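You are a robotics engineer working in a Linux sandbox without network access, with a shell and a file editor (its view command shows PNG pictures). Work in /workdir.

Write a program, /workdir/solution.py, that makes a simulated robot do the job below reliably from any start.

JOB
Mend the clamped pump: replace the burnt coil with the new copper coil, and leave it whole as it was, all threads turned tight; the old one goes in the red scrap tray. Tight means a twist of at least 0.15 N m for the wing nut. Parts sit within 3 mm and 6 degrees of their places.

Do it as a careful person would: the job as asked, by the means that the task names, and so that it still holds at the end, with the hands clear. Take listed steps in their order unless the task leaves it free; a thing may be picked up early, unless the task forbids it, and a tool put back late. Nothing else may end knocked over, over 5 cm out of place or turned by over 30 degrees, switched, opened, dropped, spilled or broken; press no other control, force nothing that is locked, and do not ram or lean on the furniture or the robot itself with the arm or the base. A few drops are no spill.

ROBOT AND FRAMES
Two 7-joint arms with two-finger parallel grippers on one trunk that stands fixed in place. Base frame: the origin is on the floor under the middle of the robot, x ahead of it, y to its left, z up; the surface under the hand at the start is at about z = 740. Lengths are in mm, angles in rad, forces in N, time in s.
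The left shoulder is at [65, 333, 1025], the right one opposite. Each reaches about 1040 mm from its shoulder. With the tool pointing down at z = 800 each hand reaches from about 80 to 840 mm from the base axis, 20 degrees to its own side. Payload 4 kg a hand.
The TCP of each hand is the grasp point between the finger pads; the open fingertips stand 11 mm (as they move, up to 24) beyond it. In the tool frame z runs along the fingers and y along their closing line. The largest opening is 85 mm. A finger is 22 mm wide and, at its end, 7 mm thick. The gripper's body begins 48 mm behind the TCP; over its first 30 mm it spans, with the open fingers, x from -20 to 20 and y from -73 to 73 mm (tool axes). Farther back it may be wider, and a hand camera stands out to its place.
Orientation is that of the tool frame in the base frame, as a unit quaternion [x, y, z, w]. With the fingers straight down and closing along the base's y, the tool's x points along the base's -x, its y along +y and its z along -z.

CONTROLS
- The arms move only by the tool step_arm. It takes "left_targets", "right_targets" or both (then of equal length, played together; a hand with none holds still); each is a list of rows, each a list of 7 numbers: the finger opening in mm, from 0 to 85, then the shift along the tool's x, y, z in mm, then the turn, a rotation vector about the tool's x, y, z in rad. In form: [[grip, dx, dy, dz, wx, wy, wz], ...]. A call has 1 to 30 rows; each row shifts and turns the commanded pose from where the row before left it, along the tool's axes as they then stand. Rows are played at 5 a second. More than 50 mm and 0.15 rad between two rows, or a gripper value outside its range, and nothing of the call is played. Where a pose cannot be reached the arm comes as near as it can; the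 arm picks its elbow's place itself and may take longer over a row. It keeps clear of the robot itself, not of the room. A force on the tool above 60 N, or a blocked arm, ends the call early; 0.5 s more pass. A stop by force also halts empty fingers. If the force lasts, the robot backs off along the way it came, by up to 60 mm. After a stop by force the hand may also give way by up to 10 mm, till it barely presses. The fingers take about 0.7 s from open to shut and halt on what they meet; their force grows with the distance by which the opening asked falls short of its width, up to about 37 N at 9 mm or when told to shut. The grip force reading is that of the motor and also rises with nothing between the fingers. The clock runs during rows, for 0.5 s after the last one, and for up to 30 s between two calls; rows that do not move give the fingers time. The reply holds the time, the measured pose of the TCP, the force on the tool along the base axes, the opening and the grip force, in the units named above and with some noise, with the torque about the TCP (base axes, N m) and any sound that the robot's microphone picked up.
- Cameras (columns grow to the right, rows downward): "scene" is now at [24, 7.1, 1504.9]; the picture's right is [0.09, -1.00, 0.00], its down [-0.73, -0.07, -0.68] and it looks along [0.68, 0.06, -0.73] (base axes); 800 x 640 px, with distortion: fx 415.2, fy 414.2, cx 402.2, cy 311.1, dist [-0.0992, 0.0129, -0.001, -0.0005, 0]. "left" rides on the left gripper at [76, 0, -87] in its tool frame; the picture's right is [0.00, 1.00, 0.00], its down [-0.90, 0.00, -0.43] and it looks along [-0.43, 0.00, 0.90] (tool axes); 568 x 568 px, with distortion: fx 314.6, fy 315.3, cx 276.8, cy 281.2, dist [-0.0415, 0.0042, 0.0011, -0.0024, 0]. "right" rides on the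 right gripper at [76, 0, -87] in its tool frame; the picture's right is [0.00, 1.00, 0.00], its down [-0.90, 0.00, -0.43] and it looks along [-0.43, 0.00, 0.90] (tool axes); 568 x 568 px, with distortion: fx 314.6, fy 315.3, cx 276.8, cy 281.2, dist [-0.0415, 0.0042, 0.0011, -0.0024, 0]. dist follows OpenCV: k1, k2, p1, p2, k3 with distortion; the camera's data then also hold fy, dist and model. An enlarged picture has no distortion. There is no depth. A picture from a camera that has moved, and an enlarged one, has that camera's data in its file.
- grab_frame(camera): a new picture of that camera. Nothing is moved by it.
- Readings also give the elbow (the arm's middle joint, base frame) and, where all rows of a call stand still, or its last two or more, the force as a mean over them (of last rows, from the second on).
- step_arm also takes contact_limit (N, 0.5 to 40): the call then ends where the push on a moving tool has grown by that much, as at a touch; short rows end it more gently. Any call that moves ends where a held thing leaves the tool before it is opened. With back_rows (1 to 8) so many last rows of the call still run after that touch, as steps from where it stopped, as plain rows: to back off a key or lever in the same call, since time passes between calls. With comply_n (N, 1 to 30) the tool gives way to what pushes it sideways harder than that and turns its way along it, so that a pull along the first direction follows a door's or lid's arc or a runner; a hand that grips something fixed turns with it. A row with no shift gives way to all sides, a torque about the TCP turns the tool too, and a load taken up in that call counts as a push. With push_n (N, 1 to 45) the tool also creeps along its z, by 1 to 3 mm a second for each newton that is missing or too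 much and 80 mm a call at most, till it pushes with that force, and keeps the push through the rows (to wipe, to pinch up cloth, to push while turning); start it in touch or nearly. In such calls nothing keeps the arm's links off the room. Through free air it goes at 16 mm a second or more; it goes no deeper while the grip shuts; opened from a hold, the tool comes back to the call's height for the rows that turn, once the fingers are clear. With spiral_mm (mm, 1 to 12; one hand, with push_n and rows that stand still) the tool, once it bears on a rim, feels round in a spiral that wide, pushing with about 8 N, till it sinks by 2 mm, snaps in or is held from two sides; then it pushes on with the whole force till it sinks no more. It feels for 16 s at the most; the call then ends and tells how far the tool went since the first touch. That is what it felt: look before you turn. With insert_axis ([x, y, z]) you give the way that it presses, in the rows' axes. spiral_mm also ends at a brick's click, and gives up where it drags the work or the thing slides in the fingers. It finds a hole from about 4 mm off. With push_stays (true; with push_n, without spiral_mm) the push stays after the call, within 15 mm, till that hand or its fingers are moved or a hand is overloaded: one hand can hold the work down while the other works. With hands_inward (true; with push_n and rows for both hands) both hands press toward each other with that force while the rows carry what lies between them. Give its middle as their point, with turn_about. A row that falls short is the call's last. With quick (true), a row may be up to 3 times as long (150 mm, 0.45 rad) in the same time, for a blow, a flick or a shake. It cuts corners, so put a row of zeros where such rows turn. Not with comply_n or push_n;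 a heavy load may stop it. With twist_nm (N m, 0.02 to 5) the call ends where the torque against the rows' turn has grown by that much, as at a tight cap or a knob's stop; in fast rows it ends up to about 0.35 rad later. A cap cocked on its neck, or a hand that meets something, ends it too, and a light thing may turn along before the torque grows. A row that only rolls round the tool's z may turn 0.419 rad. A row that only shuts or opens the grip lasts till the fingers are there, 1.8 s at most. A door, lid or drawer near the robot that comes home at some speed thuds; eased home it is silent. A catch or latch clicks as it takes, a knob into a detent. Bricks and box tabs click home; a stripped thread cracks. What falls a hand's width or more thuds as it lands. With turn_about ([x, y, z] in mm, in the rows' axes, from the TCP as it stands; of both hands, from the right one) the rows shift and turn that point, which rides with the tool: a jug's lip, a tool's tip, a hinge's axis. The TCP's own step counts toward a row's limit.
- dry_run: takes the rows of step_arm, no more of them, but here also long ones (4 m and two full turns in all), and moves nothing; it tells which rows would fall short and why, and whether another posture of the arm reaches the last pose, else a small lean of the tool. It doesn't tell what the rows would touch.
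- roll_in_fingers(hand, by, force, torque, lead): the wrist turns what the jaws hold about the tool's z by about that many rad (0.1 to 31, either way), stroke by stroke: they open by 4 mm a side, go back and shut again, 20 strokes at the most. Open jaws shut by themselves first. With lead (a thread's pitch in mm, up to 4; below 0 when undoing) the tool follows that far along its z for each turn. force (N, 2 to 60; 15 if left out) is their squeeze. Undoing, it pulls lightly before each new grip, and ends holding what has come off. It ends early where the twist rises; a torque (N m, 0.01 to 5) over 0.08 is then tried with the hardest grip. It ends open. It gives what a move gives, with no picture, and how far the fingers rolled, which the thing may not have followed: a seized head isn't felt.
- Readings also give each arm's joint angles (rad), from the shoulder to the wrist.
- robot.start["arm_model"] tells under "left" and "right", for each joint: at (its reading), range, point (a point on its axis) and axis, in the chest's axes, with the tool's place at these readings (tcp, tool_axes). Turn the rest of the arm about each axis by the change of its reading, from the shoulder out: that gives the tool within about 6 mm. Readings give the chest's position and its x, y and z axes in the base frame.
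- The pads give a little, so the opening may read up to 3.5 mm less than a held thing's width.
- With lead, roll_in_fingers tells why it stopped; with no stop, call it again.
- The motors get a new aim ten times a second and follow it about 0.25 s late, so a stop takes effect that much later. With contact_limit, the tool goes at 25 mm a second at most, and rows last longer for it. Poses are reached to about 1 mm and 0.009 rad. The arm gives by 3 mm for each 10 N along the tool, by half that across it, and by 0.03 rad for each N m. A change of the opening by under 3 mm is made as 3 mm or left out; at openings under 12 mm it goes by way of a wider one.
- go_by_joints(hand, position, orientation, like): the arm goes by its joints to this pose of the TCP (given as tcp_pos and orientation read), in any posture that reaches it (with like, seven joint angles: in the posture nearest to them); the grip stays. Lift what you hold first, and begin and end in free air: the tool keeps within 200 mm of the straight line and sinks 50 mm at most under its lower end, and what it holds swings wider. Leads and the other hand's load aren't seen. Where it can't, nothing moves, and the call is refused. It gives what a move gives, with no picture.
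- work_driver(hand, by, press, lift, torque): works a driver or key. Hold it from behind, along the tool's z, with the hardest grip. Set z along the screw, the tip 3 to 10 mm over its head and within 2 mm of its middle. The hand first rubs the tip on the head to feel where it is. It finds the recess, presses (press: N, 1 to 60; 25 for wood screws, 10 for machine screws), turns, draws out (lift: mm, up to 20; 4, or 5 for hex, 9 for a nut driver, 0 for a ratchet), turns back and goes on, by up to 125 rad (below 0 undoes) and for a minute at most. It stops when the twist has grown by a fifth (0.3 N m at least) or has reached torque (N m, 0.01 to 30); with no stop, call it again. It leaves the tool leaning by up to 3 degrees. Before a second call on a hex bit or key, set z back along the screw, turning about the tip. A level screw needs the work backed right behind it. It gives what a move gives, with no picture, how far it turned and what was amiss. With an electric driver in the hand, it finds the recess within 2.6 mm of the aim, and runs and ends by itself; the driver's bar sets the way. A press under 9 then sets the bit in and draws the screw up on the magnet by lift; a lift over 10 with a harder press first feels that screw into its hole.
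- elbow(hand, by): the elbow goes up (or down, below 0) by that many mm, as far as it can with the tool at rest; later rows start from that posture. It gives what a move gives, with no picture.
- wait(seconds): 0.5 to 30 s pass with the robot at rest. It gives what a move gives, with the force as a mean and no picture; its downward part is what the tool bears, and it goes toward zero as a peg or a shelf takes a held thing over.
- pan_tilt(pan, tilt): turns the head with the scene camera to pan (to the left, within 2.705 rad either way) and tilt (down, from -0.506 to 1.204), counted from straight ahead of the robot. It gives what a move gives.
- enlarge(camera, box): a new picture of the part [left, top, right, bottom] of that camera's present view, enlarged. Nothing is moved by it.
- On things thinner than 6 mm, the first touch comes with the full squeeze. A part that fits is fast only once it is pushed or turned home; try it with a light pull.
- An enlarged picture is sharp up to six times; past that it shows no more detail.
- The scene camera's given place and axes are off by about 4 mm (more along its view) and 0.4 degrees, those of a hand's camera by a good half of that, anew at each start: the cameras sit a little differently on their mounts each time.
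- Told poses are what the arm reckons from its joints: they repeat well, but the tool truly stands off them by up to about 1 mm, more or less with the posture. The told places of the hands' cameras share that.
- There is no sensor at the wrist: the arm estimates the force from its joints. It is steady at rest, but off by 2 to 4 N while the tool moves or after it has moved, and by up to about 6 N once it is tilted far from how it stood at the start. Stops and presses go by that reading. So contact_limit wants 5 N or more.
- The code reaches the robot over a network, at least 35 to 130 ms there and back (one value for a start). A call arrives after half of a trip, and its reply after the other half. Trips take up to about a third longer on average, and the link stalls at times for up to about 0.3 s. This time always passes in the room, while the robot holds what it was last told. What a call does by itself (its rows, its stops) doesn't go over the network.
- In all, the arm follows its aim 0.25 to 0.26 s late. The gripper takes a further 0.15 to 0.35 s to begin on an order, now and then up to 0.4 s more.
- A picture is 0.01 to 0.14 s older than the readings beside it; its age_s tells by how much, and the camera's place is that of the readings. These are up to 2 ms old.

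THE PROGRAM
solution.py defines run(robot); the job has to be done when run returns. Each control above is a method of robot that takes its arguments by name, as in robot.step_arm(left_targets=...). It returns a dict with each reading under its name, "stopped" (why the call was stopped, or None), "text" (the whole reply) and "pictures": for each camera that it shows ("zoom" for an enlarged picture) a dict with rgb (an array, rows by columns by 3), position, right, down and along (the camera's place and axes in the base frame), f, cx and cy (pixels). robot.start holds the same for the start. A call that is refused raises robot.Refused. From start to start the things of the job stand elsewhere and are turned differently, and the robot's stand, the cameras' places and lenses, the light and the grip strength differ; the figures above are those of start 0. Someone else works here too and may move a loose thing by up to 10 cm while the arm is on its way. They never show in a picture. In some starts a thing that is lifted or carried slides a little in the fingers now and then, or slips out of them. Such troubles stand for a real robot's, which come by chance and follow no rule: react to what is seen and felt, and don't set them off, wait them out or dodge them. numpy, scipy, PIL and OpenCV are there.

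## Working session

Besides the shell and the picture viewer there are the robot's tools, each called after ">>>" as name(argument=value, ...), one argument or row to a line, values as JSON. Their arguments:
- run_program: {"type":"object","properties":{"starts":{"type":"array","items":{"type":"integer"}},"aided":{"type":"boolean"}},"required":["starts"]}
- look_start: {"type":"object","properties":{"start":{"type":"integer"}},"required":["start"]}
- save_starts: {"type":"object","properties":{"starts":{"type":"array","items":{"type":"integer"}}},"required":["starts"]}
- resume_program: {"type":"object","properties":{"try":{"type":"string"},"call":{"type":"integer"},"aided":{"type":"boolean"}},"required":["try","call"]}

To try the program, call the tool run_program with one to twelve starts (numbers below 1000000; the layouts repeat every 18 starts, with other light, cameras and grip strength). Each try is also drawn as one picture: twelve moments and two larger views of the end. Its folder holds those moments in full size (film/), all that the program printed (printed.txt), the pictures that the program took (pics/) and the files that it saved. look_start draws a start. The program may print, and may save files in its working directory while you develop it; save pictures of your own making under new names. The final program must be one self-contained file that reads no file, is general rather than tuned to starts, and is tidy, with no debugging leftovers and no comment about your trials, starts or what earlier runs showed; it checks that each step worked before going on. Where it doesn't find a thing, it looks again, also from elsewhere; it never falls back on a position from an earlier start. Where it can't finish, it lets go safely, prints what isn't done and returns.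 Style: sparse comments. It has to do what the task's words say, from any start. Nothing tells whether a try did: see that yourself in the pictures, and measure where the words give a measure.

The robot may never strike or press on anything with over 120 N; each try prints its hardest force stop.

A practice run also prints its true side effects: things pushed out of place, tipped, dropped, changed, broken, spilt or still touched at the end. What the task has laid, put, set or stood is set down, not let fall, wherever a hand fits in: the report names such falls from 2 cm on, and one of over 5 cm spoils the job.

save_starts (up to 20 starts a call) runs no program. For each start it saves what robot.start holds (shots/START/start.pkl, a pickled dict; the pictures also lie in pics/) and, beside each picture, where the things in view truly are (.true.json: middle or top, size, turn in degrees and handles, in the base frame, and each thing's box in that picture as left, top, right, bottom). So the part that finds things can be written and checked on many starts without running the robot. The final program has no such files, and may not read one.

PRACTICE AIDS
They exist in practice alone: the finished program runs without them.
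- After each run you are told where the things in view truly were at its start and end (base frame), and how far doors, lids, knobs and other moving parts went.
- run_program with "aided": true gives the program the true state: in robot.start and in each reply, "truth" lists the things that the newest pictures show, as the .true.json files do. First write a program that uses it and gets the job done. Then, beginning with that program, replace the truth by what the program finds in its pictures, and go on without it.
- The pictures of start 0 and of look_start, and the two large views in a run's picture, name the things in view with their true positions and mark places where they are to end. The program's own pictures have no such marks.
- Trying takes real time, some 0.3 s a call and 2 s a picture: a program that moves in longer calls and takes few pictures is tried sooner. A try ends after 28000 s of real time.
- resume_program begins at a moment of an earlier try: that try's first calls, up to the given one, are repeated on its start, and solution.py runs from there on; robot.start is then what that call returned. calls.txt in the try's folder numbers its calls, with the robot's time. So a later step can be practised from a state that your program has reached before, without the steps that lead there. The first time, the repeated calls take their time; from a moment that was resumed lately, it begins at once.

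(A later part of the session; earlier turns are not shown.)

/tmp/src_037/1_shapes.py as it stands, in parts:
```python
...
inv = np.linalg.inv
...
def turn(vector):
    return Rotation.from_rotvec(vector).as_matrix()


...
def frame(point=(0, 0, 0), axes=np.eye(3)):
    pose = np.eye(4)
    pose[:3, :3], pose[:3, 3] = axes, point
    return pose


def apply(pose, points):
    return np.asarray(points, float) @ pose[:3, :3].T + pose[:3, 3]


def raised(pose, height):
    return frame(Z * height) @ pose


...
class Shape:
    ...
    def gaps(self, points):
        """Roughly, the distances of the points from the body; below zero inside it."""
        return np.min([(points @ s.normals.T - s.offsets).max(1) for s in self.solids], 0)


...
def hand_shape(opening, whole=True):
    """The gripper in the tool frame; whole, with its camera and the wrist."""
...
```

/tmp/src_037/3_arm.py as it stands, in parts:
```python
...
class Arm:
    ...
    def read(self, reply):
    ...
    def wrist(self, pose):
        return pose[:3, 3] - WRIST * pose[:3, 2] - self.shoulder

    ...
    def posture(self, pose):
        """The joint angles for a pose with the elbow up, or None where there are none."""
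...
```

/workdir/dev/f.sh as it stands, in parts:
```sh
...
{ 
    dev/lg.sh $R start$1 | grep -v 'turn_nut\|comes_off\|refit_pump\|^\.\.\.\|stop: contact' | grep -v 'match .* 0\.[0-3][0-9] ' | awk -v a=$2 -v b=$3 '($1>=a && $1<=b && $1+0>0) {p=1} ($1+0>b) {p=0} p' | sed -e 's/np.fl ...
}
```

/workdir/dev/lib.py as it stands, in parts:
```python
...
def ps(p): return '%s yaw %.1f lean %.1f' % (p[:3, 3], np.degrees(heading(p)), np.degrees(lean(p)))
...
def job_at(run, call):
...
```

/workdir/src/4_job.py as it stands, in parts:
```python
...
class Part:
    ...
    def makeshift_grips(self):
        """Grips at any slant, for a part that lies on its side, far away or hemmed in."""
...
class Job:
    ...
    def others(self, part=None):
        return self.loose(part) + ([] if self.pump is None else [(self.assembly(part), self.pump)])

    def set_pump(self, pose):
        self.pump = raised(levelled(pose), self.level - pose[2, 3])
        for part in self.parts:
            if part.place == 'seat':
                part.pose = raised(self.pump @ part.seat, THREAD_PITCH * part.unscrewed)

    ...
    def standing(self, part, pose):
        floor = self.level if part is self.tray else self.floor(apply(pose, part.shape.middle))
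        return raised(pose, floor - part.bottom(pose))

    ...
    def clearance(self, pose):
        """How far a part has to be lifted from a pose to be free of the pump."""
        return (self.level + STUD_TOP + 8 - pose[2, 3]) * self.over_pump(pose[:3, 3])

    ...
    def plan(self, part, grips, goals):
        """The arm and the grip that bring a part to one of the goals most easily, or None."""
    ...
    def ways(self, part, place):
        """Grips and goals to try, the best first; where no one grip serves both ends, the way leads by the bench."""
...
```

View /tmp/m.png

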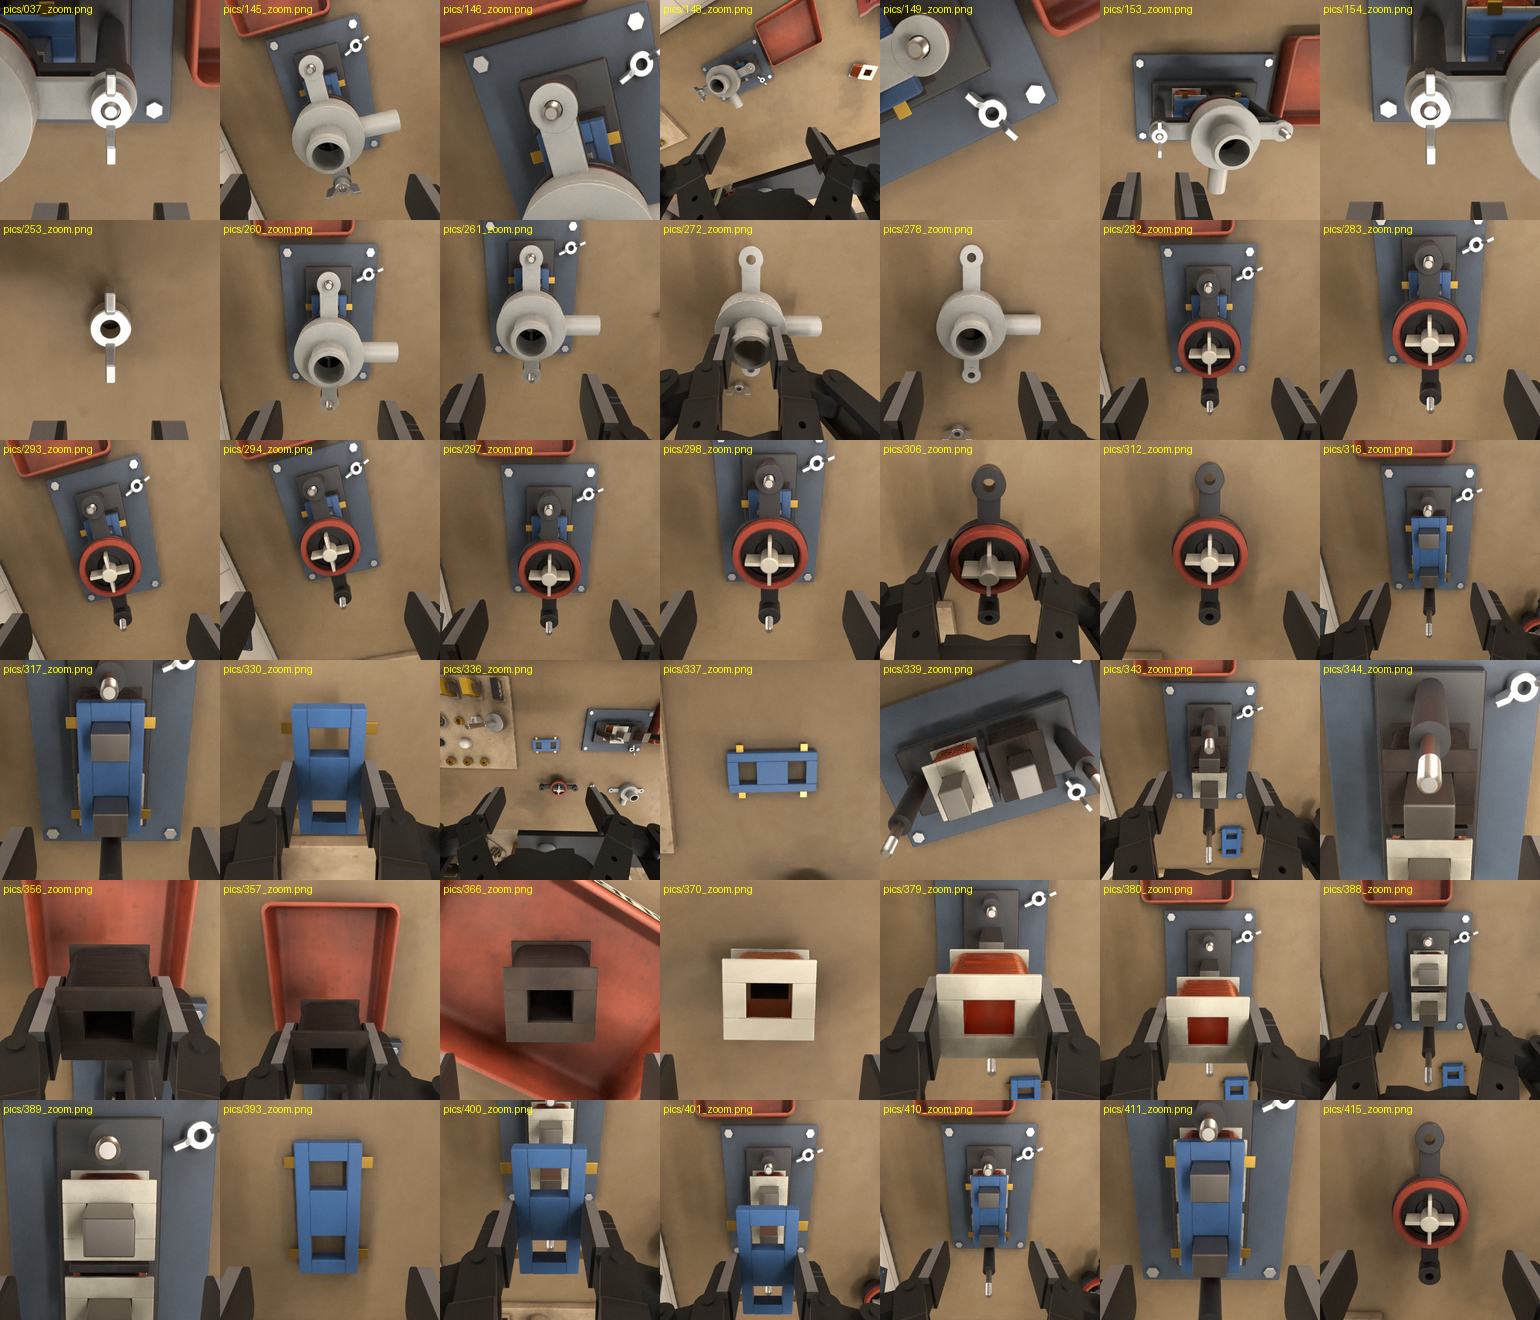

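```bash
cd /workdir; cat dev/lib.py; cat dev/gym.py; cat dev/drop.py; sed -n 80,140p dev/log.py; ls dev; ls shots | head -30
```

```text
import glob, json, time, pickle, sys
for _f in sorted(glob.glob('/workdir/src/*.py')): exec(compile(open(_f).read(), _f, 'exec'))
np.set_printoptions(precision=2, suppress=True, linewidth=200)
def load(n):
    n = n[:-4] if n.endswith('.png') else n
    d = json.load(open(n + '.json'))
    d = {k: (np.array(v) if isinstance(v, list) else v) for k, v in d.items()}
    d['rgb'] = cv2.imread(n + '.png')[..., ::-1].copy()
    return d
def und(c):
    if 'dist' not in c: return c
    K=np.array([[c['f'],0,c['cx']],[0,c['fy'],c['cy']],[0,0,1]]);K2=K.copy();K2[1,1]=c['f']
    return dict(c,rgb=cv2.undistort(c['rgb'],K,np.array(c['dist']),None,K2))
def draw(shot, things, text=''):
    im = shot.rgb.copy()
    for k, (shape, pose) in enumerate(things):
        _, uv, _ = shot.outline(shape, pose, things[:k] + things[k+1:], 4000)
        for u, v in uv: cv2.circle(im, (int(round(u)), int(round(v))), 0 if shot.scale(pose[:3,3]) < 3 else 1, [(0,255,0),(255,0,255),(0,255,255),(255,255,0)][k % 4], -1)
    cv2.putText(im, text, (4, 16), 0, 0.5, (255, 255, 0), 1)
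    return im
def sheet(ims, cols=3, out='/tmp/m.png', size=None):
    if size: ims = [cv2.resize(i, (size, size * i.shape[0] // i.shape[1]), interpolation=cv2.INTER_AREA) for i in ims]
    h = max(i.shape[0] for i in ims); w = max(i.shape[1] for i in ims)
    ims = [np.pad(i, ((0, h - i.shape[0]), (0, w - i.shape[1]), (0, 0))) for i in ims]
    ims += [np.zeros_like(ims[0])] * (-len(ims) % cols)
    cv2.imwrite(out, np.vstack([np.hstack(ims[i:i + cols]) for i in range(0, len(ims), cols)])[..., ::-1])
def ps(p): return '%s yaw %.1f lean %.1f' % (p[:3, 3], np.degrees(heading(p)), np.degrees(lean(p)))
import os, re
class _R:
    Refused = Exception
    def __init__(s, start): s.start = start
def job_at(run, call):
    d = '/workdir/runs/' + run
    n = max(int(f[5:9]) for f in os.listdir(d) if f.startswith('state') and int(f[5:9]) <= call)
    st = pickle.load(open(d + '/state%04d.pkl' % n, 'rb'))
    job = Job(_R(pickle.load(open(d + '/start.pkl', 'rb'))))
    shape = Plan.POINTS.shape[:2]; un = lambda a: np.unpackbits(a)[:shape[0] * shape[1]].reshape(shape)
    job.pump, job.level, job.bare, job.clutter = st['pump'], st['level'], un(st['bare']), un(st['clutter']) > 0
    if st['ring'] and job.ring not in job.parts: job.parts.append(job.ring)
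    for p in job.parts: p.__dict__.update(st['parts'].get(p.name, {}))
    for a, s in zip(job.arms, st['arms']): a.camera.mount, a.level, a.opening, a.resting = s; a.level = {True: job.level, False: None}.get(a.level, a.level)
    return job
def shot_at(run, call, job=None, side=0, opening=None):
    d = '/workdir/runs/' + run
    calls = [int(l.split()[0]) for l in open(d + '/calls.txt') if 'enlarge' in l]
    pic = load(sorted(glob.glob(d + '/pics/*_zoom.png'), key=lambda f: int(os.path.basename(f).split('_')[0]))[calls.index(call)])
    job = job or job_at(run, call); cam = job.arms[side].camera
    return Shot(pic, cam.mount, cam.gains, [] if opening is None else [(hand_shape(opening, False), camera_pose(pic) @ inv(HAND_CAMERA))])
def logged(run, pattern):
    """call and pose of logged matches"""
    out = []
    for l in open('/workdir/runs/' + run + '/printed.txt'):
        m = re.match(r' *(\d+) .*match (\w+) ([\d.]+) \(tint [\d.]+\) \[(.*)\] y(\S+) l(\S+)', l)
        if m and m[2] == pattern: out.append((int(m[1]), float(m[3]), np.array(m[4].split(), float), float(m[5]), float(m[6])))
    return out

# ==== dev: drop a part again and again beside the pump and stand it up
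def _gym(self):
    rng = np.random.default_rng(int(abs(self.robot.start['left_tcp_pos'][0]) * 10) + SEED)
    part = {'nut': self.nuts[0], 'coil': self.new, 'cover': self.cover, 'housing': self.housing, 'bridge': self.bridge}[WHAT]
    for k in range(ROUNDS):
        while True:
            grips = part.kind.grips
            if LIE: grips = [g for g in part.makeshift_grips() if g.width > 29 and slant(part.pose @ g.pose) < -0.2] or grips
            choice = self.plan(part, grips, self.spots(part)) or self.plan(part, part.kind.grips, self.spots(part))
            if choice is None: return _log('NO PLAN')
            arm, grip = choice
            try:
                if self.take(arm, part, grip): break
            except Mishap as m:
                print('Trying again', m); self.free_hands()
                if part.place is None: self.search(part)
        for _ in range(300):
            p = self.pump[:3, 3] + (rng.uniform(-200, 20), rng.uniform(-200, 200), 0)
            tool = arm.facing(np.r_[p[:2], self.level + rng.uniform(90, 160)], rng.uniform(-2, 2)) @ frame(axes=turn(Y * rng.uniform(-0.6, 0.9)))
            if LIE: tool = arm.facing(np.r_[p[:2], self.level + rng.uniform(45, 60)], rng.uniform(-2, 2)) @ frame(axes=turn(Y * rng.uniform(0.8, 1.0)) @ turn(Z * rng.uniform(-0.5, 0.5)))
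            if arm.posture(tool) is not None and arm.posture(raised(tool, 100)) is not None and self.strain(arm, part, grip, tool, tool @ part.in_hand) < 9 and norm(p - self.tray.pose[:3, 3]) > 110 and not self.over_pump(p) and (self.bare[Plan.cells(p)]): break
        try:
            self.travel(arm, tool)
            self.robot.step_arm(**{arm.side + '_targets': [[min(85, arm.width + 10.), 0, 0, 0, 0, 0, 0]] * 6})
            arm.play(STILL * 4)
        except Mishap: pass
        if arm.load: part.place, arm.load = None, None
        _log('DROP', k); t0, n = _S['t'], 0
        for n in range(10):
            try:
                self.free_hands()
                if part.place is None: self.search(part)
                if part.place != 'pump' and lean(part.pose) < 0.05 and self.plan(part, part.kind.grips, self.spots(part)): break
                if not self.carry(part, 'bench'): self.make_room(part)
            except Mishap as m: print('Trying again:', m)
        part.tried.clear()
        _log('STOOD after', n, 'in %.0f s' % (_S['t'] - t0), _tr(part))
def _gsteps(self):
    all_ = _steps(self)
    return all_[:{'nut': 2, 'coil': 1, 'cover': 4, 'housing': 5, 'bridge': 6}[WHAT]] + [('gym', functools.partial(_gym, self))]
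Job.steps = _gsteps
SEED, WHAT, ROUNDS, LIE = 2, 'nut', 6, True

# ==== dev: practice drops near the pump
_D = dict(rng=None, key=None, near=None)
_S.setdefault('D', None)
_play = Arm.play
def _dplay(self, rows, **o):
    part = self.load
    if not part or part.place != 'hand' or 'push_n' in o or 'twist_nm' in o or o.get('contact_limit', 20) < 20: return _play(self, rows, **o)
    job = _S['job']
    if _S['D'] is None: _S['D'] = {}
    if _D['rng'] is None: _D['rng'] = np.random.default_rng(int(abs(job.robot.start['left_tcp_pos'][0]) * 10) + SEED)
    rng = _D['rng']
    if _D['key'] is not _D.get('new'):
        _D['key'] = _D.get('new'); _D['way'] = 0
        out = apart(part.pose, job.pump @ part.seat) < 10
        n = _S['D'].get(part.name, 0)
        _D['near'], _D['at'] = (rng.uniform(0, 70), rng.uniform(0, 30)) if not out else (200, rng.uniform(20, 140))
        if n >= COUNT.get(part.name.split()[-1], 0) or (out and rng.random() > OUT) or _D['flaw']: _D['at'] = 1e9
    pose = self.pose.copy()
    for k, row in enumerate(rows):
        pose = pose @ frame(row[:3], turn(row[3:]))
        if apart(pose @ part.in_hand, job.pump @ part.seat) < _D['near'] + 3: _D['way'] += norm(row[:3])
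        if _D['way'] > _D['at']:
            _D['at'] = 1e9; _S['D'][part.name] = _S['D'].get(part.name, 0) + 1
            stop = _play(self, rows[:k + 1], **o)
            rel = apply(inv(job.pump), part.pose[:3, 3])
            self.robot.step_arm(**{self.side + '_targets': [[min(85, self.width + 10.), 0, 0, 0, 0, 0, 0]] * 6})
            seen = ''
            for cam in (self.side, 'scene'):
                if not seen: self.robot.grab_frame(camera=cam)
                for t in _S['truth']:
                    if t['name'] == _NAMES.get(part.name, part.name) and 'centre' in t and not seen and not any(p is not part and p.shape is part.shape and norm(p.middle - t['centre']) < 8 for p in job.nuts):
                        seen = 'rest %s foot %.0f tilt %s went %.0f' % (apply(inv(job.pump), t['centre']), t['foot_top_z'][0] - 740, t['tilt'], norm(np.array(t['centre'][:2]) - part.middle[:2]))
            _log('DROP', part.name, 'from', rel, seen)
            return _play(self, STILL * 3)
    return _play(self, rows, **o)
Arm.play = _dplay
_shut = Job.shut_on
def _dshut(self, arm, part, grip): _D['new'] = object(); _D['flaw'] = grip.flaw; return _shut(self, arm, part, grip)
Job.shut_on = _dshut
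def _skip(self, nut): nut.slack = False; return True
Job.tighten = _skip
SEED, OUT = 1, 0.4
COUNT = dict(nut=1, cover=1, housing=1, bridge=1, coil=1)
_wrap('comes_off', lambda s, r, arm: (r, arm.pose[:3, 3]))
_wrap('let_go', lambda s, r, arm, place: ('Mz %.2f' % arm.moment[2],))
_wrap('plan', lambda s, r, part, grips, goals: (len(grips), len(goals), r and '%s w%.1f flaw %.1f low %d slant %.0f roll %.0f -> lean %.0f' % (r[0].side, r[1].width, r[1].flaw, r[1].low, np.degrees(slant(part.pose @ r[1].pose)), np.degrees(np.arcsin((part.pose @ r[1].pose)[2, 1])), np.degrees(lean(part.stance(inv(r[1].pose)))))))
_so = Job.shut_on
def _so2(self, arm, part, grip):
    o = arm.open_to
    def spy(w):
        o(w)
        if w == 0: _S['w'] = arm.width
    arm.open_to = spy
    try: _so(self, arm, part, grip)
    except Mishap: _log('MISS width', _S.get('w'), 'for %.1f' % grip.width, _tr(part)); raise
    finally: del arm.open_to
Job.shut_on = _so2
_mv, _se = Arm.move, Arm.settle
def _why(f, word):
    def g(self, target, *a, **k):
        try: return f(self, target, *a, **k)
        except Mishap as m:
            if word in str(m): _log('WHY', word, self.side, 'at', self.pose[:3, 3], 'tool z', self.pose[:3, 2] * 100, 'x', self.pose[:3, 0] * 100, 'short', (target - self.pose)[:3, 3], np.degrees(rotvec(inv(self.pose) @ target)), 'j', self.joints, 'want', self.posture(target), 'F', _S.get('F', {}).get(self.side))
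            raise
    return g
Arm.move, Arm.settle = _why(_mv, 'met'), _why(_se, 'short')
_wrap('make_room'); _wrap('check_housing')
import pickle as _pk
def _dump(job):
    if any(a.load for a in job.arms) or job.clutter is None: return
    st = dict(pump=job.pump, level=job.level, bare=np.packbits(job.bare), clutter=np.packbits(job.clutter), step=_S.get('step'), ring=job.ring in job.parts, calls=_S['calls'],
              parts={p.name: {k: getattr(p, k) for k in ('pose', 'place', 'unscrewed', 'slack', 'seat')} for p in job.parts},
              arms=[(a.camera.mount, a.level, a.opening, a.resting) for a in job.arms], D=_S.get('D'))
    _pk.dump(st, open('state%04d.pkl' % _S['calls'], 'wb'))
_free = Job.free_hands
def _fh(self): _free(self); _dump(self)
Job.free_hands = _fh
_steps = Job.steps
def _st(self):
    def mark(i, f):
        def g(): _S['step'] = i; f()
        return g
    return [(n, mark(i, f)) for i, (n, f) in enumerate(_steps(self))][_S.get('from', 0):]
Job.steps = _st
_init = Job.__init__
def _i(self, r):
    if 'RESUME' not in globals():
        _init(self, r); _S['job'] = self
        return _pk.dump({k: v for k, v in r.start.items() if k != 'truth'}, open('start.pkl', 'wb'))
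    now, r.start = r.start, _pk.loads(RESUME[0]); st = _pk.loads(RESUME[1])
    _pk.dump(r.start, open('start.pkl', 'wb'))
    _init(self, r); _S['job'] = self
    shape = Plan.POINTS.shape[:2]; un = lambda a: np.unpackbits(a)[:shape[0] * shape[1]].reshape(shape)
    self.pump, self.level, self.bare, self.clutter = st['pump'], st['level'], un(st['bare']), un(st['clutter']) > 0
    if st['ring']: self.parts.append(self.ring); self.housing.shape = BARE_HOUSING
    for p in self.parts: p.__dict__.update(st['parts'][p.name])
    if 'left_tcp_pos' not in now: now = r.wait(seconds=0.5); _S['calls'] = 1
    for a, s in zip(self.arms, st['arms']): a.camera.mount, a.level, a.opening, a.resting = s; a.level = {True: self.level, False: None}.get(a.level, a.level); a.read(now)
    _S['from'], _S['D'] = st['step'], st['D']; _S['calls'] += st['calls']
    if st['ring'] and st['step'] == 11: self.parts.remove(self.ring)
Job.__init__ = _i
_run = run
def run(robot):
    try: _run(_Robot(robot))
aid.py
base.py
col.py
dims.py
drop.py
e1.py
e2.py
e3.py
e4.py
e5.py
e6.py
e7.py
exp.py
exp2.py
exp3.py
exp4.py
f.sh
g.sh
geo.py
gym.py
hunteval.py
lg.sh
lib.py
log.py
mont.py
res.sh
sub.py
sum.sh
t1.py
t2.py
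t3.py
t4.py
tip.py
v1.py
0
1
10
11
12
13
14
15
16
17
18
19
2
20
21
22
23
24
25
26
27
28
29
3
30
31
32
33
34
35
```

```bash
cd /workdir; ls runs | tail -60 | tr '\n' ' '; cat > dev/cov.py <<'E'
exec(open('/workdir/dev/lib.py').read())
def staged(run, stage):
    """a job whose pump has the parts up to a stage on it; loose parts are put far away"""
    job = job_at(run, 130)
    order = [job.burnt, job.bridge, job.housing, job.cover]
    for i, p in enumerate(order):
        p.place = 'seat' if i < stage else 'bench'
        if i >= stage: p.pose = frame((300 + 100 * i, -480, job.level))
    for i, p in enumerate(job.nuts):
        p.place, p.unscrewed, p.pose = 'bench', 0, frame((300 + 100 * i, -400, job.level))
    job.new.pose = frame((250, -300, job.level))
    job.set_pump(job.pump)
    for a in job.arms: a.level = job.level
    return job
def choose(job, part, place='bench'):
    for k, (grips, place, goals) in enumerate(job.ways(part, place)):
        c = job.plan(part, grips, goals)
        if c: return k, c
    return None
E
cat > /tmp/a.py <<'E'
exec(open('/workdir/dev/cov.py').read())
for stage in (4,3,2,0):
    job = staged('032_start47', stage)
    nut = job.nuts[0]
    nut.pose = job.standing(nut, job.pump @ frame((-44,-54,0), turn(Z*np.radians(24))))
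    t=time.time(); c = choose(job, nut, 'seat'); print(stage, ps(job.pump), c and (c[0], c[1][0].side, c[1][1].width, c[1][1].flaw, (nut.pose@c[1][1].pose)[:3,2]), time.time()-t)
gs = nut.makeshift_grips()
print(len(gs))
for g in gs:
    T = nut.pose @ g.pose
    if T[1,1]>0: print('w %.1f flaw %.1f'%(g.width,g.flaw), 'z',T[:3,2],'y',T[:3,1], T[2,3]-nut.pose[2,3], g.low)
E
python3 /tmp/a.py
```

```text
030_start13 030_start16 030_start2 030_start8 031_start8 032_start36 032_start37 032_start38 032_start39 032_start40 032_start41 032_start42 032_start43 032_start44 032_start45 032_start46 032_start47 033_start38 033_start45 033_start46 033_start48 033_start49 033_start50 033_start51 033_start52 033_start53 034_start0 034_start11 034_start12 034_start15 034_start16 034_start3 034_start5 034_start7 035_start53 036_start53 037_start54 037_start55 037_start56 037_start57 037_start58 037_start59 037_start60 037_start61 037_start62 037_start63 037_start64 037_start65 038_start1001 038_start2002 038_start3003 038_start4004 038_start5005 038_start6006 038_start66 038_start67 038_start68 038_start69 038_start70 038_start71 4 [617.82 149.95 740.54] yaw -0.1 lean 0.0 None 6.3001792430877686
3 [617.82 149.95 740.54] yaw -0.1 lean 0.0 None 5.451089143753052
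2 [617.82 149.95 740.54] yaw -0.1 lean 0.0 None 4.741518497467041
0 [617.82 149.95 740.54] yaw -0.1 lean 0.0 None 4.876523733139038
324
w 30.0 flaw 9.0 z [ 0.3  -0.68 -0.67] y [0.91 0.41 0.  ] 24.341034111791714 True
w 30.3 flaw 3.8 z [ 0.3  -0.68 -0.67] y [0.91 0.41 0.  ] 24.32270092507531 True
w 30.3 flaw 3.5 z [ 0.3  -0.68 -0.67] y [0.91 0.41 0.  ] 24.323476109852095 True
w 30.2 flaw 3.1 z [ 0.3  -0.68 -0.67] y [0.91 0.41 0.  ] 24.325024713048606 True
w 30.3 flaw 3.9 z [ 0.22 -0.49 -0.85] y [0.91 0.41 0.  ] 26.239801524661402 True
w 30.2 flaw 3.5 z [ 0.22 -0.49 -0.85] y [0.91 0.41 0.  ] 26.243328867396485 True
w 30.2 flaw 3.3 z [ 0.22 -0.49 -0.85] y [0.91 0.41 0.  ] 26.246846579726366 True
w 30.3 flaw 3.3 z [ 0.22 -0.49 -0.85] y [0.91 0.41 0.  ] 26.240045033113574 True
w 30.3 flaw 3.3 z [ 0.11 -0.25 -0.96] y [0.91 0.41 0.  ] 26.13803785072014 True
w 30.2 flaw 3.2 z [ 0.11 -0.25 -0.96] y [0.91 0.41 0.  ] 26.144126328469042 True
w 30.1 flaw 3.2 z [ 0.11 -0.25 -0.96] y [0.91 0.41 0.  ] 26.15018940991274 True
w 30.2 flaw 3.3 z [ 0.11 -0.25 -0.96] y [0.91 0.41 0.  ] 26.238151809833766 True
w 30.3 flaw 3.1 z [ 0.  0. -1.] y [0.91 0.41 0.  ] 24.021821124493158 True
w 30.3 flaw 3.1 z [ 0.  0. -1.] y [0.91 0.41 0.  ] 24.021821124493158 True
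w 30.3 flaw 3.1 z [ 0.  0. -1.] y [0.91 0.41 0.  ] 24.021821124493158 True
w 30.3 flaw 3.1 z [ 0.  0. -1.] y [0.91 0.41 0.  ] 26.769061739631866 False
w 30.3 flaw 3.3 z [-0.11  0.25 -0.96] y [0.91 0.41 0.  ] 26.13803785072014 True
w 30.2 flaw 3.2 z [-0.11  0.25 -0.96] y [0.91 0.41 0.  ] 26.144126328469042 True
w 30.1 flaw 3.2 z [-0.11  0.25 -0.96] y [0.91 0.41 0.  ] 26.15018940991274 True
w 30.2 flaw 3.3 z [-0.11  0.25 -0.96] y [0.91 0.41 0.  ] 26.238151809833766 True
w 30.3 flaw 3.9 z [-0.22  0.49 -0.85] y [0.91 0.41 0.  ] 26.239801524661402 True
w 30.2 flaw 3.5 z [-0.22  0.49 -0.85] y [0.91 0.41 0.  ] 26.243328867396485 True
w 30.2 flaw 3.3 z [-0.22  0.49 -0.85] y [0.91 0.41 0.  ] 26.246846579726366 True
w 30.3 flaw 3.3 z [-0.22  0.49 -0.85] y [0.91 0.41 0.  ] 26.240045033113574 True
w 30.0 flaw 9.0 z [-0.3   0.68 -0.67] y [0.91 0.41 0.  ] 24.341034111791714 True
w 30.3 flaw 3.8 z [-0.3   0.68 -0.67] y [0.91 0.41 0.  ] 24.32270092507531 True
w 30.3 flaw 3.5 z [-0.3   0.68 -0.67] y [0.91 0.41 0.  ] 24.323476109852095 True
w 30.2 flaw 3.1 z [-0.3   0.68 -0.67] y [0.91 0.41 0.  ] 24.325024713048606 True
w 29.9 flaw 8.3 z [ 0.47 -0.58 -0.67] y [0.78 0.63 0.  ] 24.345865973350328 True
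w 29.5 flaw 5.5 z [ 0.47 -0.58 -0.67] y [0.78 0.63 0.  ] 24.363545900652866 True
w 29.5 flaw 4.7 z [ 0.47 -0.58 -0.67] y [0.78 0.63 0.  ] 24.3656394418623 True
w 29.6 flaw 7.0 z [ 0.33 -0.41 -0.85] y [0.78 0.63 0.  ] 26.287698912772157 True
w 29.6 flaw 6.3 z [ 0.33 -0.41 -0.85] y [0.78 0.63 0.  ] 26.284200359498982 True
w 29.8 flaw 6.5 z [ 0.33 -0.41 -0.85] y [0.78 0.63 0.  ] 26.273325741830604 True
w 29.5 flaw 4.6 z [ 0.33 -0.41 -0.85] y [0.78 0.63 0.  ] 26.291717012962977 True
w 29.7 flaw 5.9 z [ 0.17 -0.21 -0.96] y [0.78 0.63 0.  ] 26.180428861552514 True
w 29.7 flaw 5.6 z [ 0.17 -0.21 -0.96] y [0.78 0.63 0.  ] 26.18293283181788 True
w 29.6 flaw 5.6 z [ 0.17 -0.21 -0.96] y [0.78 0.63 0.  ] 26.19235228433172 True
w 29.9 flaw 6.1 z [ 0.17 -0.21 -0.96] y [0.78 0.63 0.  ] 26.268234170356095 True
w 30.0 flaw 5.0 z [ 0.  0. -1.] y [0.78 0.63 0.  ] 24.04429442669459 True
w 30.0 flaw 5.0 z [ 0.  0. -1.] y [0.78 0.63 0.  ] 24.04429442669459 True
w 30.0 flaw 5.0 z [ 0.  0. -1.] y [0.78 0.63 0.  ] 24.04429442669459 True
w 30.0 flaw 5.0 z [ 0.  0. -1.] y [0.78 0.63 0.  ] 26.791479965645067 False
w 29.7 flaw 5.9 z [-0.17  0.21 -0.96] y [0.78 0.63 0.  ] 26.180428861552514 True
w 29.7 flaw 5.6 z [-0.17  0.21 -0.96] y [0.78 0.63 0.  ] 26.18293283181788 True
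w 29.6 flaw 5.6 z [-0.17  0.21 -0.96] y [0.78 0.63 0.  ] 26.19235228433172 True
w 29.9 flaw 6.1 z [-0.17  0.21 -0.96] y [0.78 0.63 0.  ] 26.268234170356095 True
w 29.6 flaw 7.0 z [-0.33  0.41 -0.85] y [0.78 0.63 0.  ] 26.287698912772157 True
w 29.6 flaw 6.3 z [-0.33  0.41 -0.85] y [0.78 0.63 0.  ] 26.284200359498982 True
w 29.8 flaw 6.5 z [-0.33  0.41 -0.85] y [0.78 0.63 0.  ] 26.273325741830604 True
w 29.5 flaw 4.6 z [-0.33  0.41 -0.85] y [0.78 0.63 0.  ] 26.291717012962977 True
w 29.9 flaw 8.3 z [-0.47  0.58 -0.67] y [0.78 0.63 0.  ] 24.345865973350328 True
w 29.5 flaw 5.5 z [-0.47  0.58 -0.67] y [0.78 0.63 0.  ] 24.363545900652866 True
w 29.5 flaw 4.7 z [-0.47  0.58 -0.67] y [0.78 0.63 0.  ] 24.3656394418623 True
w 26.9 flaw 6.6 z [ 0.43 -0.31 -0.85] y [0.59 0.81 0.  ] 26.456632289187382 True
w 26.9 flaw 6.6 z [-0.43  0.31 -0.85] y [0.59 0.81 0.  ] 26.456632289187382 True
w 11.8 flaw 14.9 z [ 0.74  0.12 -0.67] y [-0.16  0.99  0.  ] 24.843673686404372 True
w 13.4 flaw 4.8 z [ 0.74  0.12 -0.67] y [-0.16  0.99  0.  ] 24.837959290945946 True
w 13.5 flaw 2.8 z [ 0.74  0.12 -0.67] y [-0.16  0.99  0.  ] 24.837682245333326 True
w 13.4 flaw 5.8 z [ 0.52  0.08 -0.85] y [-0.16  0.99  0.  ] 26.89313558677918 True
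w 13.5 flaw 3.9 z [ 0.52  0.08 -0.85] y [-0.16  0.99  0.  ] 26.89285833071392 True
w 13.5 flaw 3.4 z [ 0.52  0.08 -0.85] y [-0.16  0.99  0.  ] 26.893025431549063 True
w 13.5 flaw 2.8 z [ 0.52  0.08 -0.85] y [-0.16  0.99  0.  ] 26.89287790772528 True
w 13.5 flaw 2.8 z [ 0.27  0.04 -0.96] y [-0.16  0.99  0.  ] 26.87683492102599 True
w 13.5 flaw 2.8 z [ 0.27  0.04 -0.96] y [-0.16  0.99  0.  ] 26.876802742197697 True
w 13.5 flaw 2.8 z [ 0.27  0.04 -0.96] y [-0.16  0.99  0.  ] 26.876837091974835 True
w 13.5 flaw 2.8 z [ 0.27  0.04 -0.96] y [-0.16  0.99  0.  ] 26.976329597000927 True
w 13.5 flaw 2.4 z [ 0.  0. -1.] y [-0.16  0.99  0.  ] 24.79062532680325 True
w 13.5 flaw 2.4 z [ 0.  0. -1.] y [-0.16  0.99  0.  ] 24.79062532680325 True
w 13.5 flaw 2.4 z [ 0.  0. -1.] y [-0.16  0.99  0.  ] 24.790625326803365 True
w 13.5 flaw 2.9 z [ 0.  0. -1.] y [-0.16  0.99  0.  ] 27.54062532680325 False
w 13.5 flaw 2.8 z [-0.27 -0.04 -0.96] y [-0.16  0.99  0.  ] 26.87683492102599 True
w 13.5 flaw 2.8 z [-0.27 -0.04 -0.96] y [-0.16  0.99  0.  ] 26.876802742197697 True
w 13.5 flaw 2.8 z [-0.27 -0.04 -0.96] y [-0.16  0.99  0.  ] 26.876837091974835 True
w 13.5 flaw 2.8 z [-0.27 -0.04 -0.96] y [-0.16  0.99  0.  ] 26.976329597000927 True
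w 13.4 flaw 5.8 z [-0.52 -0.08 -0.85] y [-0.16  0.99  0.  ] 26.89313558677918 True
w 13.5 flaw 3.9 z [-0.52 -0.08 -0.85] y [-0.16  0.99  0.  ] 26.89285833071392 True
w 13.5 flaw 3.4 z [-0.52 -0.08 -0.85] y [-0.16  0.99  0.  ] 26.893025431549063 True
w 13.5 flaw 2.8 z [-0.52 -0.08 -0.85] y [-0.16  0.99  0.  ] 26.89287790772528 True
w 11.8 flaw 14.9 z [-0.74 -0.12 -0.67] y [-0.16  0.99  0.  ] 24.843673686404372 True
w 13.4 flaw 4.8 z [-0.74 -0.12 -0.67] y [-0.16  0.99  0.  ] 24.837959290945946 True
w 13.5 flaw 2.8 z [-0.74 -0.12 -0.67] y [-0.16  0.99  0.  ] 24.837682245333326 True
w 11.8 flaw 14.9 z [ 0.68  0.3  -0.67] y [-0.41  0.91  0.  ] 24.843673686404372 True
w 13.4 flaw 4.8 z [ 0.68  0.3  -0.67] y [-0.41  0.91  0.  ] 24.837959290945946 True
w 13.5 flaw 2.8 z [ 0.68  0.3  -0.67] y [-0.41  0.91  0.  ] 24.837682245333326 True
w 13.4 flaw 5.8 z [ 0.49  0.22 -0.85] y [-0.41  0.91  0.  ] 26.89313558677918 True
w 13.5 flaw 3.9 z [ 0.49  0.22 -0.85] y [-0.41  0.91  0.  ] 26.89285833071392 True
w 13.5 flaw 3.4 z [ 0.49  0.22 -0.85] y [-0.41  0.91  0.  ] 26.893025431549063 True
w 13.5 flaw 2.8 z [ 0.49  0.22 -0.85] y [-0.41  0.91  0.  ] 26.89287790772528 True
w 13.5 flaw 2.8 z [ 0.25  0.11 -0.96] y [-0.41  0.91  0.  ] 26.87683492102599 True
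w 13.5 flaw 2.8 z [ 0.25  0.11 -0.96] y [-0.41  0.91  0.  ] 26.876802742197697 True
w 13.5 flaw 2.8 z [ 0.25  0.11 -0.96] y [-0.41  0.91  0.  ] 26.876837091974835 True
w 13.5 flaw 2.8 z [ 0.25  0.11 -0.96] y [-0.41  0.91  0.  ] 26.976329597000927 True
w 13.5 flaw 2.4 z [ 0.  0. -1.] y [-0.41  0.91  0.  ] 24.79062532680325 True
w 13.5 flaw 2.4 z [ 0.  0. -1.] y [-0.41  0.91  0.  ] 24.79062532680325 True
w 13.5 flaw 2.4 z [ 0.  0. -1.] y [-0.41  0.91  0.  ] 24.790625326803365 True
w 13.5 flaw 2.9 z [ 0.  0. -1.] y [-0.41  0.91  0.  ] 27.54062532680325 False
w 13.5 flaw 2.8 z [-0.25 -0.11 -0.96] y [-0.41  0.91  0.  ] 26.87683492102599 True
w 13.5 flaw 2.8 z [-0.25 -0.11 -0.96] y [-0.41  0.91  0.  ] 26.876802742197697 True
w 13.5 flaw 2.8 z [-0.25 -0.11 -0.96] y [-0.41  0.91  0.  ] 26.876837091974835 True
w 13.5 flaw 2.8 z [-0.25 -0.11 -0.96] y [-0.41  0.91  0.  ] 26.976329597000927 True
w 13.4 flaw 5.8 z [-0.49 -0.22 -0.85] y [-0.41  0.91  0.  ] 26.89313558677918 True
w 13.5 flaw 3.9 z [-0.49 -0.22 -0.85] y [-0.41  0.91  0.  ] 26.89285833071392 True
w 13.5 flaw 3.4 z [-0.49 -0.22 -0.85] y [-0.41  0.91  0.  ] 26.893025431549063 True
w 13.5 flaw 2.8 z [-0.49 -0.22 -0.85] y [-0.41  0.91  0.  ] 26.89287790772528 True
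w 11.8 flaw 14.9 z [-0.68 -0.3  -0.67] y [-0.41  0.91  0.  ] 24.843673686404372 True
w 13.4 flaw 4.8 z [-0.68 -0.3  -0.67] y [-0.41  0.91  0.  ] 24.837959290945946 True
w 13.5 flaw 2.8 z [-0.68 -0.3  -0.67] y [-0.41  0.91  0.  ] 24.837682245333326 True
w 11.8 flaw 14.9 z [ 0.58  0.47 -0.67] y [-0.63  0.78  0.  ] 24.843673686404372 True
w 13.4 flaw 4.8 z [ 0.58  0.47 -0.67] y [-0.63  0.78  0.  ] 24.837959290945946 True
w 13.5 flaw 2.8 z [ 0.58  0.47 -0.67] y [-0.63  0.78  0.  ] 24.837682245333326 True
w 13.4 flaw 5.8 z [ 0.41  0.33 -0.85] y [-0.63  0.78  0.  ] 26.89313558677918 True
w 13.5 flaw 3.9 z [ 0.41  0.33 -0.85] y [-0.63  0.78  0.  ] 26.89285833071392 True
w 13.5 flaw 3.4 z [ 0.41  0.33 -0.85] y [-0.63  0.78  0.  ] 26.893025431549063 True
w 13.5 flaw 2.8 z [ 0.41  0.33 -0.85] y [-0.63  0.78  0.  ] 26.89287790772528 True
w 13.5 flaw 2.8 z [ 0.21  0.17 -0.96] y [-0.63  0.78  0.  ] 26.87683492102599 True
w 13.5 flaw 2.8 z [ 0.21  0.17 -0.96] y [-0.63  0.78  0.  ] 26.876802742197697 True
w 13.5 flaw 2.8 z [ 0.21  0.17 -0.96] y [-0.63  0.78  0.  ] 26.876837091974835 True
w 13.5 flaw 2.8 z [ 0.21  0.17 -0.96] y [-0.63  0.78  0.  ] 26.976329597000927 True
w 13.5 flaw 2.4 z [ 0.  0. -1.] y [-0.63  0.78  0.  ] 24.79062532680325 True
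w 13.5 flaw 2.4 z [ 0.  0. -1.] y [-0.63  0.78  0.  ] 24.79062532680325 True
w 13.5 flaw 2.4 z [ 0.  0. -1.] y [-0.63  0.78  0.  ] 24.790625326803365 True
w 13.5 flaw 2.9 z [ 0.  0. -1.] y [-0.63  0.78  0.  ] 27.54062532680325 False
w 13.5 flaw 2.8 z [-0.21 -0.17 -0.96] y [-0.63  0.78  0.  ] 26.87683492102599 True
w 13.5 flaw 2.8 z [-0.21 -0.17 -0.96] y [-0.63  0.78  0.  ] 26.876802742197697 True
w 13.5 flaw 2.8 z [-0.21 -0.17 -0.96] y [-0.63  0.78  0.  ] 26.876837091974835 True
w 13.5 flaw 2.8 z [-0.21 -0.17 -0.96] y [-0.63  0.78  0.  ] 26.976329597000927 True
w 13.4 flaw 5.8 z [-0.41 -0.33 -0.85] y [-0.63  0.78  0.  ] 26.89313558677918 True
w 13.5 flaw 3.9 z [-0.41 -0.33 -0.85] y [-0.63  0.78  0.  ] 26.89285833071392 True
w 13.5 flaw 3.4 z [-0.41 -0.33 -0.85] y [-0.63  0.78  0.  ] 26.893025431549063 True
w 13.5 flaw 2.8 z [-0.41 -0.33 -0.85] y [-0.63  0.78  0.  ] 26.89287790772528 True
w 11.8 flaw 14.9 z [-0.58 -0.47 -0.67] y [-0.63  0.78  0.  ] 24.843673686404372 True
w 13.4 flaw 4.8 z [-0.58 -0.47 -0.67] y [-0.63  0.78  0.  ] 24.837959290945946 True
w 13.5 flaw 2.8 z [-0.58 -0.47 -0.67] y [-0.63  0.78  0.  ] 24.837682245333326 True
w 26.9 flaw 6.6 z [ 0.06  0.53 -0.85] y [-0.99  0.11  0.  ] 26.456632289187382 True
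w 26.9 flaw 6.6 z [-0.06 -0.53 -0.85] y [-0.99  0.11  0.  ] 26.456632289187382 True
w 29.9 flaw 8.3 z [ 0.12 -0.74 -0.67] y [0.99 0.16 0.  ] 24.345865973350442 True
w 29.5 flaw 5.5 z [ 0.12 -0.74 -0.67] y [0.99 0.16 0.  ] 24.363545900652866 True
w 29.5 flaw 4.7 z [ 0.12 -0.74 -0.67] y [0.99 0.16 0.  ] 24.3656394418623 True
w 29.6 flaw 7.0 z [ 0.08 -0.52 -0.85] y [0.99 0.16 0.  ] 26.287698912772157 True
w 29.6 flaw 6.3 z [ 0.08 -0.52 -0.85] y [0.99 0.16 0.  ] 26.284200359498982 True
w 29.8 flaw 6.5 z [ 0.08 -0.52 -0.85] y [0.99 0.16 0.  ] 26.273325741830604 True
w 29.5 flaw 4.6 z [ 0.08 -0.52 -0.85] y [0.99 0.16 0.  ] 26.291717012962977 True
w 29.7 flaw 5.9 z [ 0.04 -0.27 -0.96] y [0.99 0.16 0.  ] 26.180428861552514 True
w 29.7 flaw 5.6 z [ 0.04 -0.27 -0.96] y [0.99 0.16 0.  ] 26.18293283181788 True
w 29.6 flaw 5.6 z [ 0.04 -0.27 -0.96] y [0.99 0.16 0.  ] 26.19235228433172 True
w 29.9 flaw 6.1 z [ 0.04 -0.27 -0.96] y [0.99 0.16 0.  ] 26.268234170356095 True
w 30.0 flaw 5.0 z [ 0.  0. -1.] y [0.99 0.16 0.  ] 24.04429442669459 True
w 30.0 flaw 5.0 z [ 0.  0. -1.] y [0.99 0.16 0.  ] 24.04429442669459 True
w 30.0 flaw 5.0 z [ 0.  0. -1.] y [0.99 0.16 0.  ] 24.04429442669459 True
w 30.0 flaw 5.0 z [ 0.  0. -1.] y [0.99 0.16 0.  ] 26.79147996564518 False
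w 29.7 flaw 5.9 z [-0.04  0.27 -0.96] y [0.99 0.16 0.  ] 26.180428861552514 True
w 29.7 flaw 5.6 z [-0.04  0.27 -0.96] y [0.99 0.16 0.  ] 26.18293283181788 True
w 29.6 flaw 5.6 z [-0.04  0.27 -0.96] y [0.99 0.16 0.  ] 26.19235228433172 True
w 29.9 flaw 6.1 z [-0.04  0.27 -0.96] y [0.99 0.16 0.  ] 26.268234170356095 True
w 29.6 flaw 7.0 z [-0.08  0.52 -0.85] y [0.99 0.16 0.  ] 26.287698912772157 True
w 29.6 flaw 6.3 z [-0.08  0.52 -0.85] y [0.99 0.16 0.  ] 26.284200359498982 True
w 29.8 flaw 6.5 z [-0.08  0.52 -0.85] y [0.99 0.16 0.  ] 26.273325741830604 True
w 29.5 flaw 4.6 z [-0.08  0.52 -0.85] y [0.99 0.16 0.  ] 26.291717012962977 True
w 29.9 flaw 8.3 z [-0.12  0.74 -0.67] y [0.99 0.16 0.  ] 24.345865973350442 True
w 29.5 flaw 5.5 z [-0.12  0.74 -0.67] y [0.99 0.16 0.  ] 24.363545900652866 True
w 29.5 flaw 4.7 z [-0.12  0.74 -0.67] y [0.99 0.16 0.  ] 24.3656394418623 True
```

```bash
cd /workdir; cat > /tmp/a.py <<'E'
exec(open('/workdir/dev/cov.py').read())
def why(self, arm, part, grip, tool, pose):
    stations = [tool, tool @ frame(-45 * Z), raised(tool, max(self.clearance(pose), 45))]
    postures = [arm.posture(station) for station in stations]
    if any(j is None for j in postures): return 'posture %s' % [j is None for j in postures]
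    if (arm.wrist(tool) + arm.shoulder)[0] < 250: return 'near'
    hand = hand_shape(grip.opening); tool = raised(tool, 2*grip.low)
    out=[]
    for (shape, at), back in itertools.product(self.others(part), (0, 35, 70) if tool[2, 2] > -0.95 else (0,)):
        local = inv(at) @ tool @ frame(-back * Z)
        near = apply(local, hand.points)
        g = shape.gaps(near); thing = apply(inv(local), shape.points[:1200])
        h = hand.gaps(thing) + 0.3 * (thing[:, 2] + 60).clip(-50, 0)
        if g.min()<1: out.append(('g',back,round(g.min(),1), hand.points[g.argmin()].round().tolist()))
        if h.min()<1: out.append(('h',back,round(h.min(),1), shape.points[h.argmin()].round().tolist()))
    return out[:1] or 'OK'
for stage in (4,):
    job = staged('032_start47', stage)
    nut = job.nuts[0]
    nut.pose = job.standing(nut, job.pump @ frame((-44,-54,0), turn(Z*np.radians(24))))
    seen=set()
    for g in nut.makeshift_grips():
        T = nut.pose @ g.pose
        key = tuple(T[:3,:3].round(2).ravel())
        if T[0,2]>0.1 and g.flaw<3.3 and key not in seen and g.width<20:
            seen.add(key); print('w %.1f'%g.width, 'z',T[:3,2],'x',T[:3,0], [why(job,a,nut,g,T,nut.pose) for a in job.arms])
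E
python3 /tmp/a.py 2>&1 | sed 's/np.float64//g'
```

```text
w 13.5 z [ 0.74  0.12 -0.67] x [-0.66 -0.1  -0.74] ['posture [True, True, False]', 'posture [True, True, False]']
w 13.5 z [ 0.52  0.08 -0.85] x [-0.84 -0.13 -0.53] [[('g', 0, (1.0), [8.0, -20.0, 24.0])], [('g', 0, (1.0), [8.0, -20.0, 24.0])]]
w 13.5 z [ 0.27  0.04 -0.96] x [-0.95 -0.15 -0.28] [[('g', 0, (0.3), [8.0, -20.0, 24.0])], [('g', 0, (0.3), [8.0, -20.0, 24.0])]]
w 13.5 z [ 0.68  0.3  -0.67] x [-0.61 -0.27 -0.74] ['OK', 'posture [True, True, True]']
w 13.5 z [ 0.49  0.22 -0.85] x [-0.77 -0.34 -0.53] [[('g', 0, (0.7), [-11.0, -16.0, 24.0])], 'posture [True, True, False]']
w 13.5 z [ 0.25  0.11 -0.96] x [-0.88 -0.39 -0.28] [[('g', 0, (-0.4), [11.0, -16.0, 24.0])], [('g', 0, (-0.4), [11.0, -16.0, 24.0])]]
w 13.5 z [ 0.58  0.47 -0.67] x [-0.52 -0.42 -0.74] ['OK', 'posture [True, True, True]']
w 13.5 z [ 0.41  0.33 -0.85] x [-0.66 -0.53 -0.53] [[('g', 0, (-0.2), [-8.0, -20.0, 24.0])], 'posture [True, True, True]']
w 13.5 z [ 0.21  0.17 -0.96] x [-0.75 -0.6  -0.28] [[('g', 0, (-0.2), [-11.0, -16.0, 24.0])], 'posture [True, True, True]']
w 13.5 z [ 0.27  0.04 -0.96] x [0.95 0.15 0.28] [[('g', 0, (-0.5), [75.0, -20.0, -76.0])], [('g', 0, (-0.5), [75.0, -20.0, -76.0])]]
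w 13.5 z [ 0.52  0.08 -0.85] x [0.84 0.13 0.53] [[('g', 0, (1.0), [-8.0, 20.0, 24.0])], [('g', 0, (1.0), [-8.0, 20.0, 24.0])]]
w 13.5 z [ 0.74  0.12 -0.67] x [0.66 0.1  0.74] ['posture [True, True, False]', 'posture [True, True, False]']
w 13.5 z [ 0.25  0.11 -0.96] x [0.88 0.39 0.28] [[('g', 0, (-2.9), [70.0, -20.0, -76.0])], [('g', 0, (-2.9), [70.0, -20.0, -76.0])]]
w 13.5 z [ 0.49  0.22 -0.85] x [0.77 0.34 0.53] [[('g', 0, (0.7), [11.0, 16.0, 24.0])], 'posture [True, True, False]']
w 13.5 z [ 0.68  0.3  -0.67] x [0.61 0.27 0.74] ['OK', 'posture [True, True, True]']
w 13.5 z [ 0.21  0.17 -0.96] x [0.75 0.6  0.28] [[('g', 0, (-8.2), [102.0, -20.0, -83.0])], [('g', 0, (-8.2), [102.0, -20.0, -83.0])]]
w 13.5 z [ 0.41  0.33 -0.85] x [0.66 0.53 0.53] [[('g', 0, (-0.2), [8.0, 20.0, 24.0])], 'posture [True, True, False]']
w 13.5 z [ 0.58  0.47 -0.67] x [0.52 0.42 0.74] ['OK', 'posture [True, True, True]']
```

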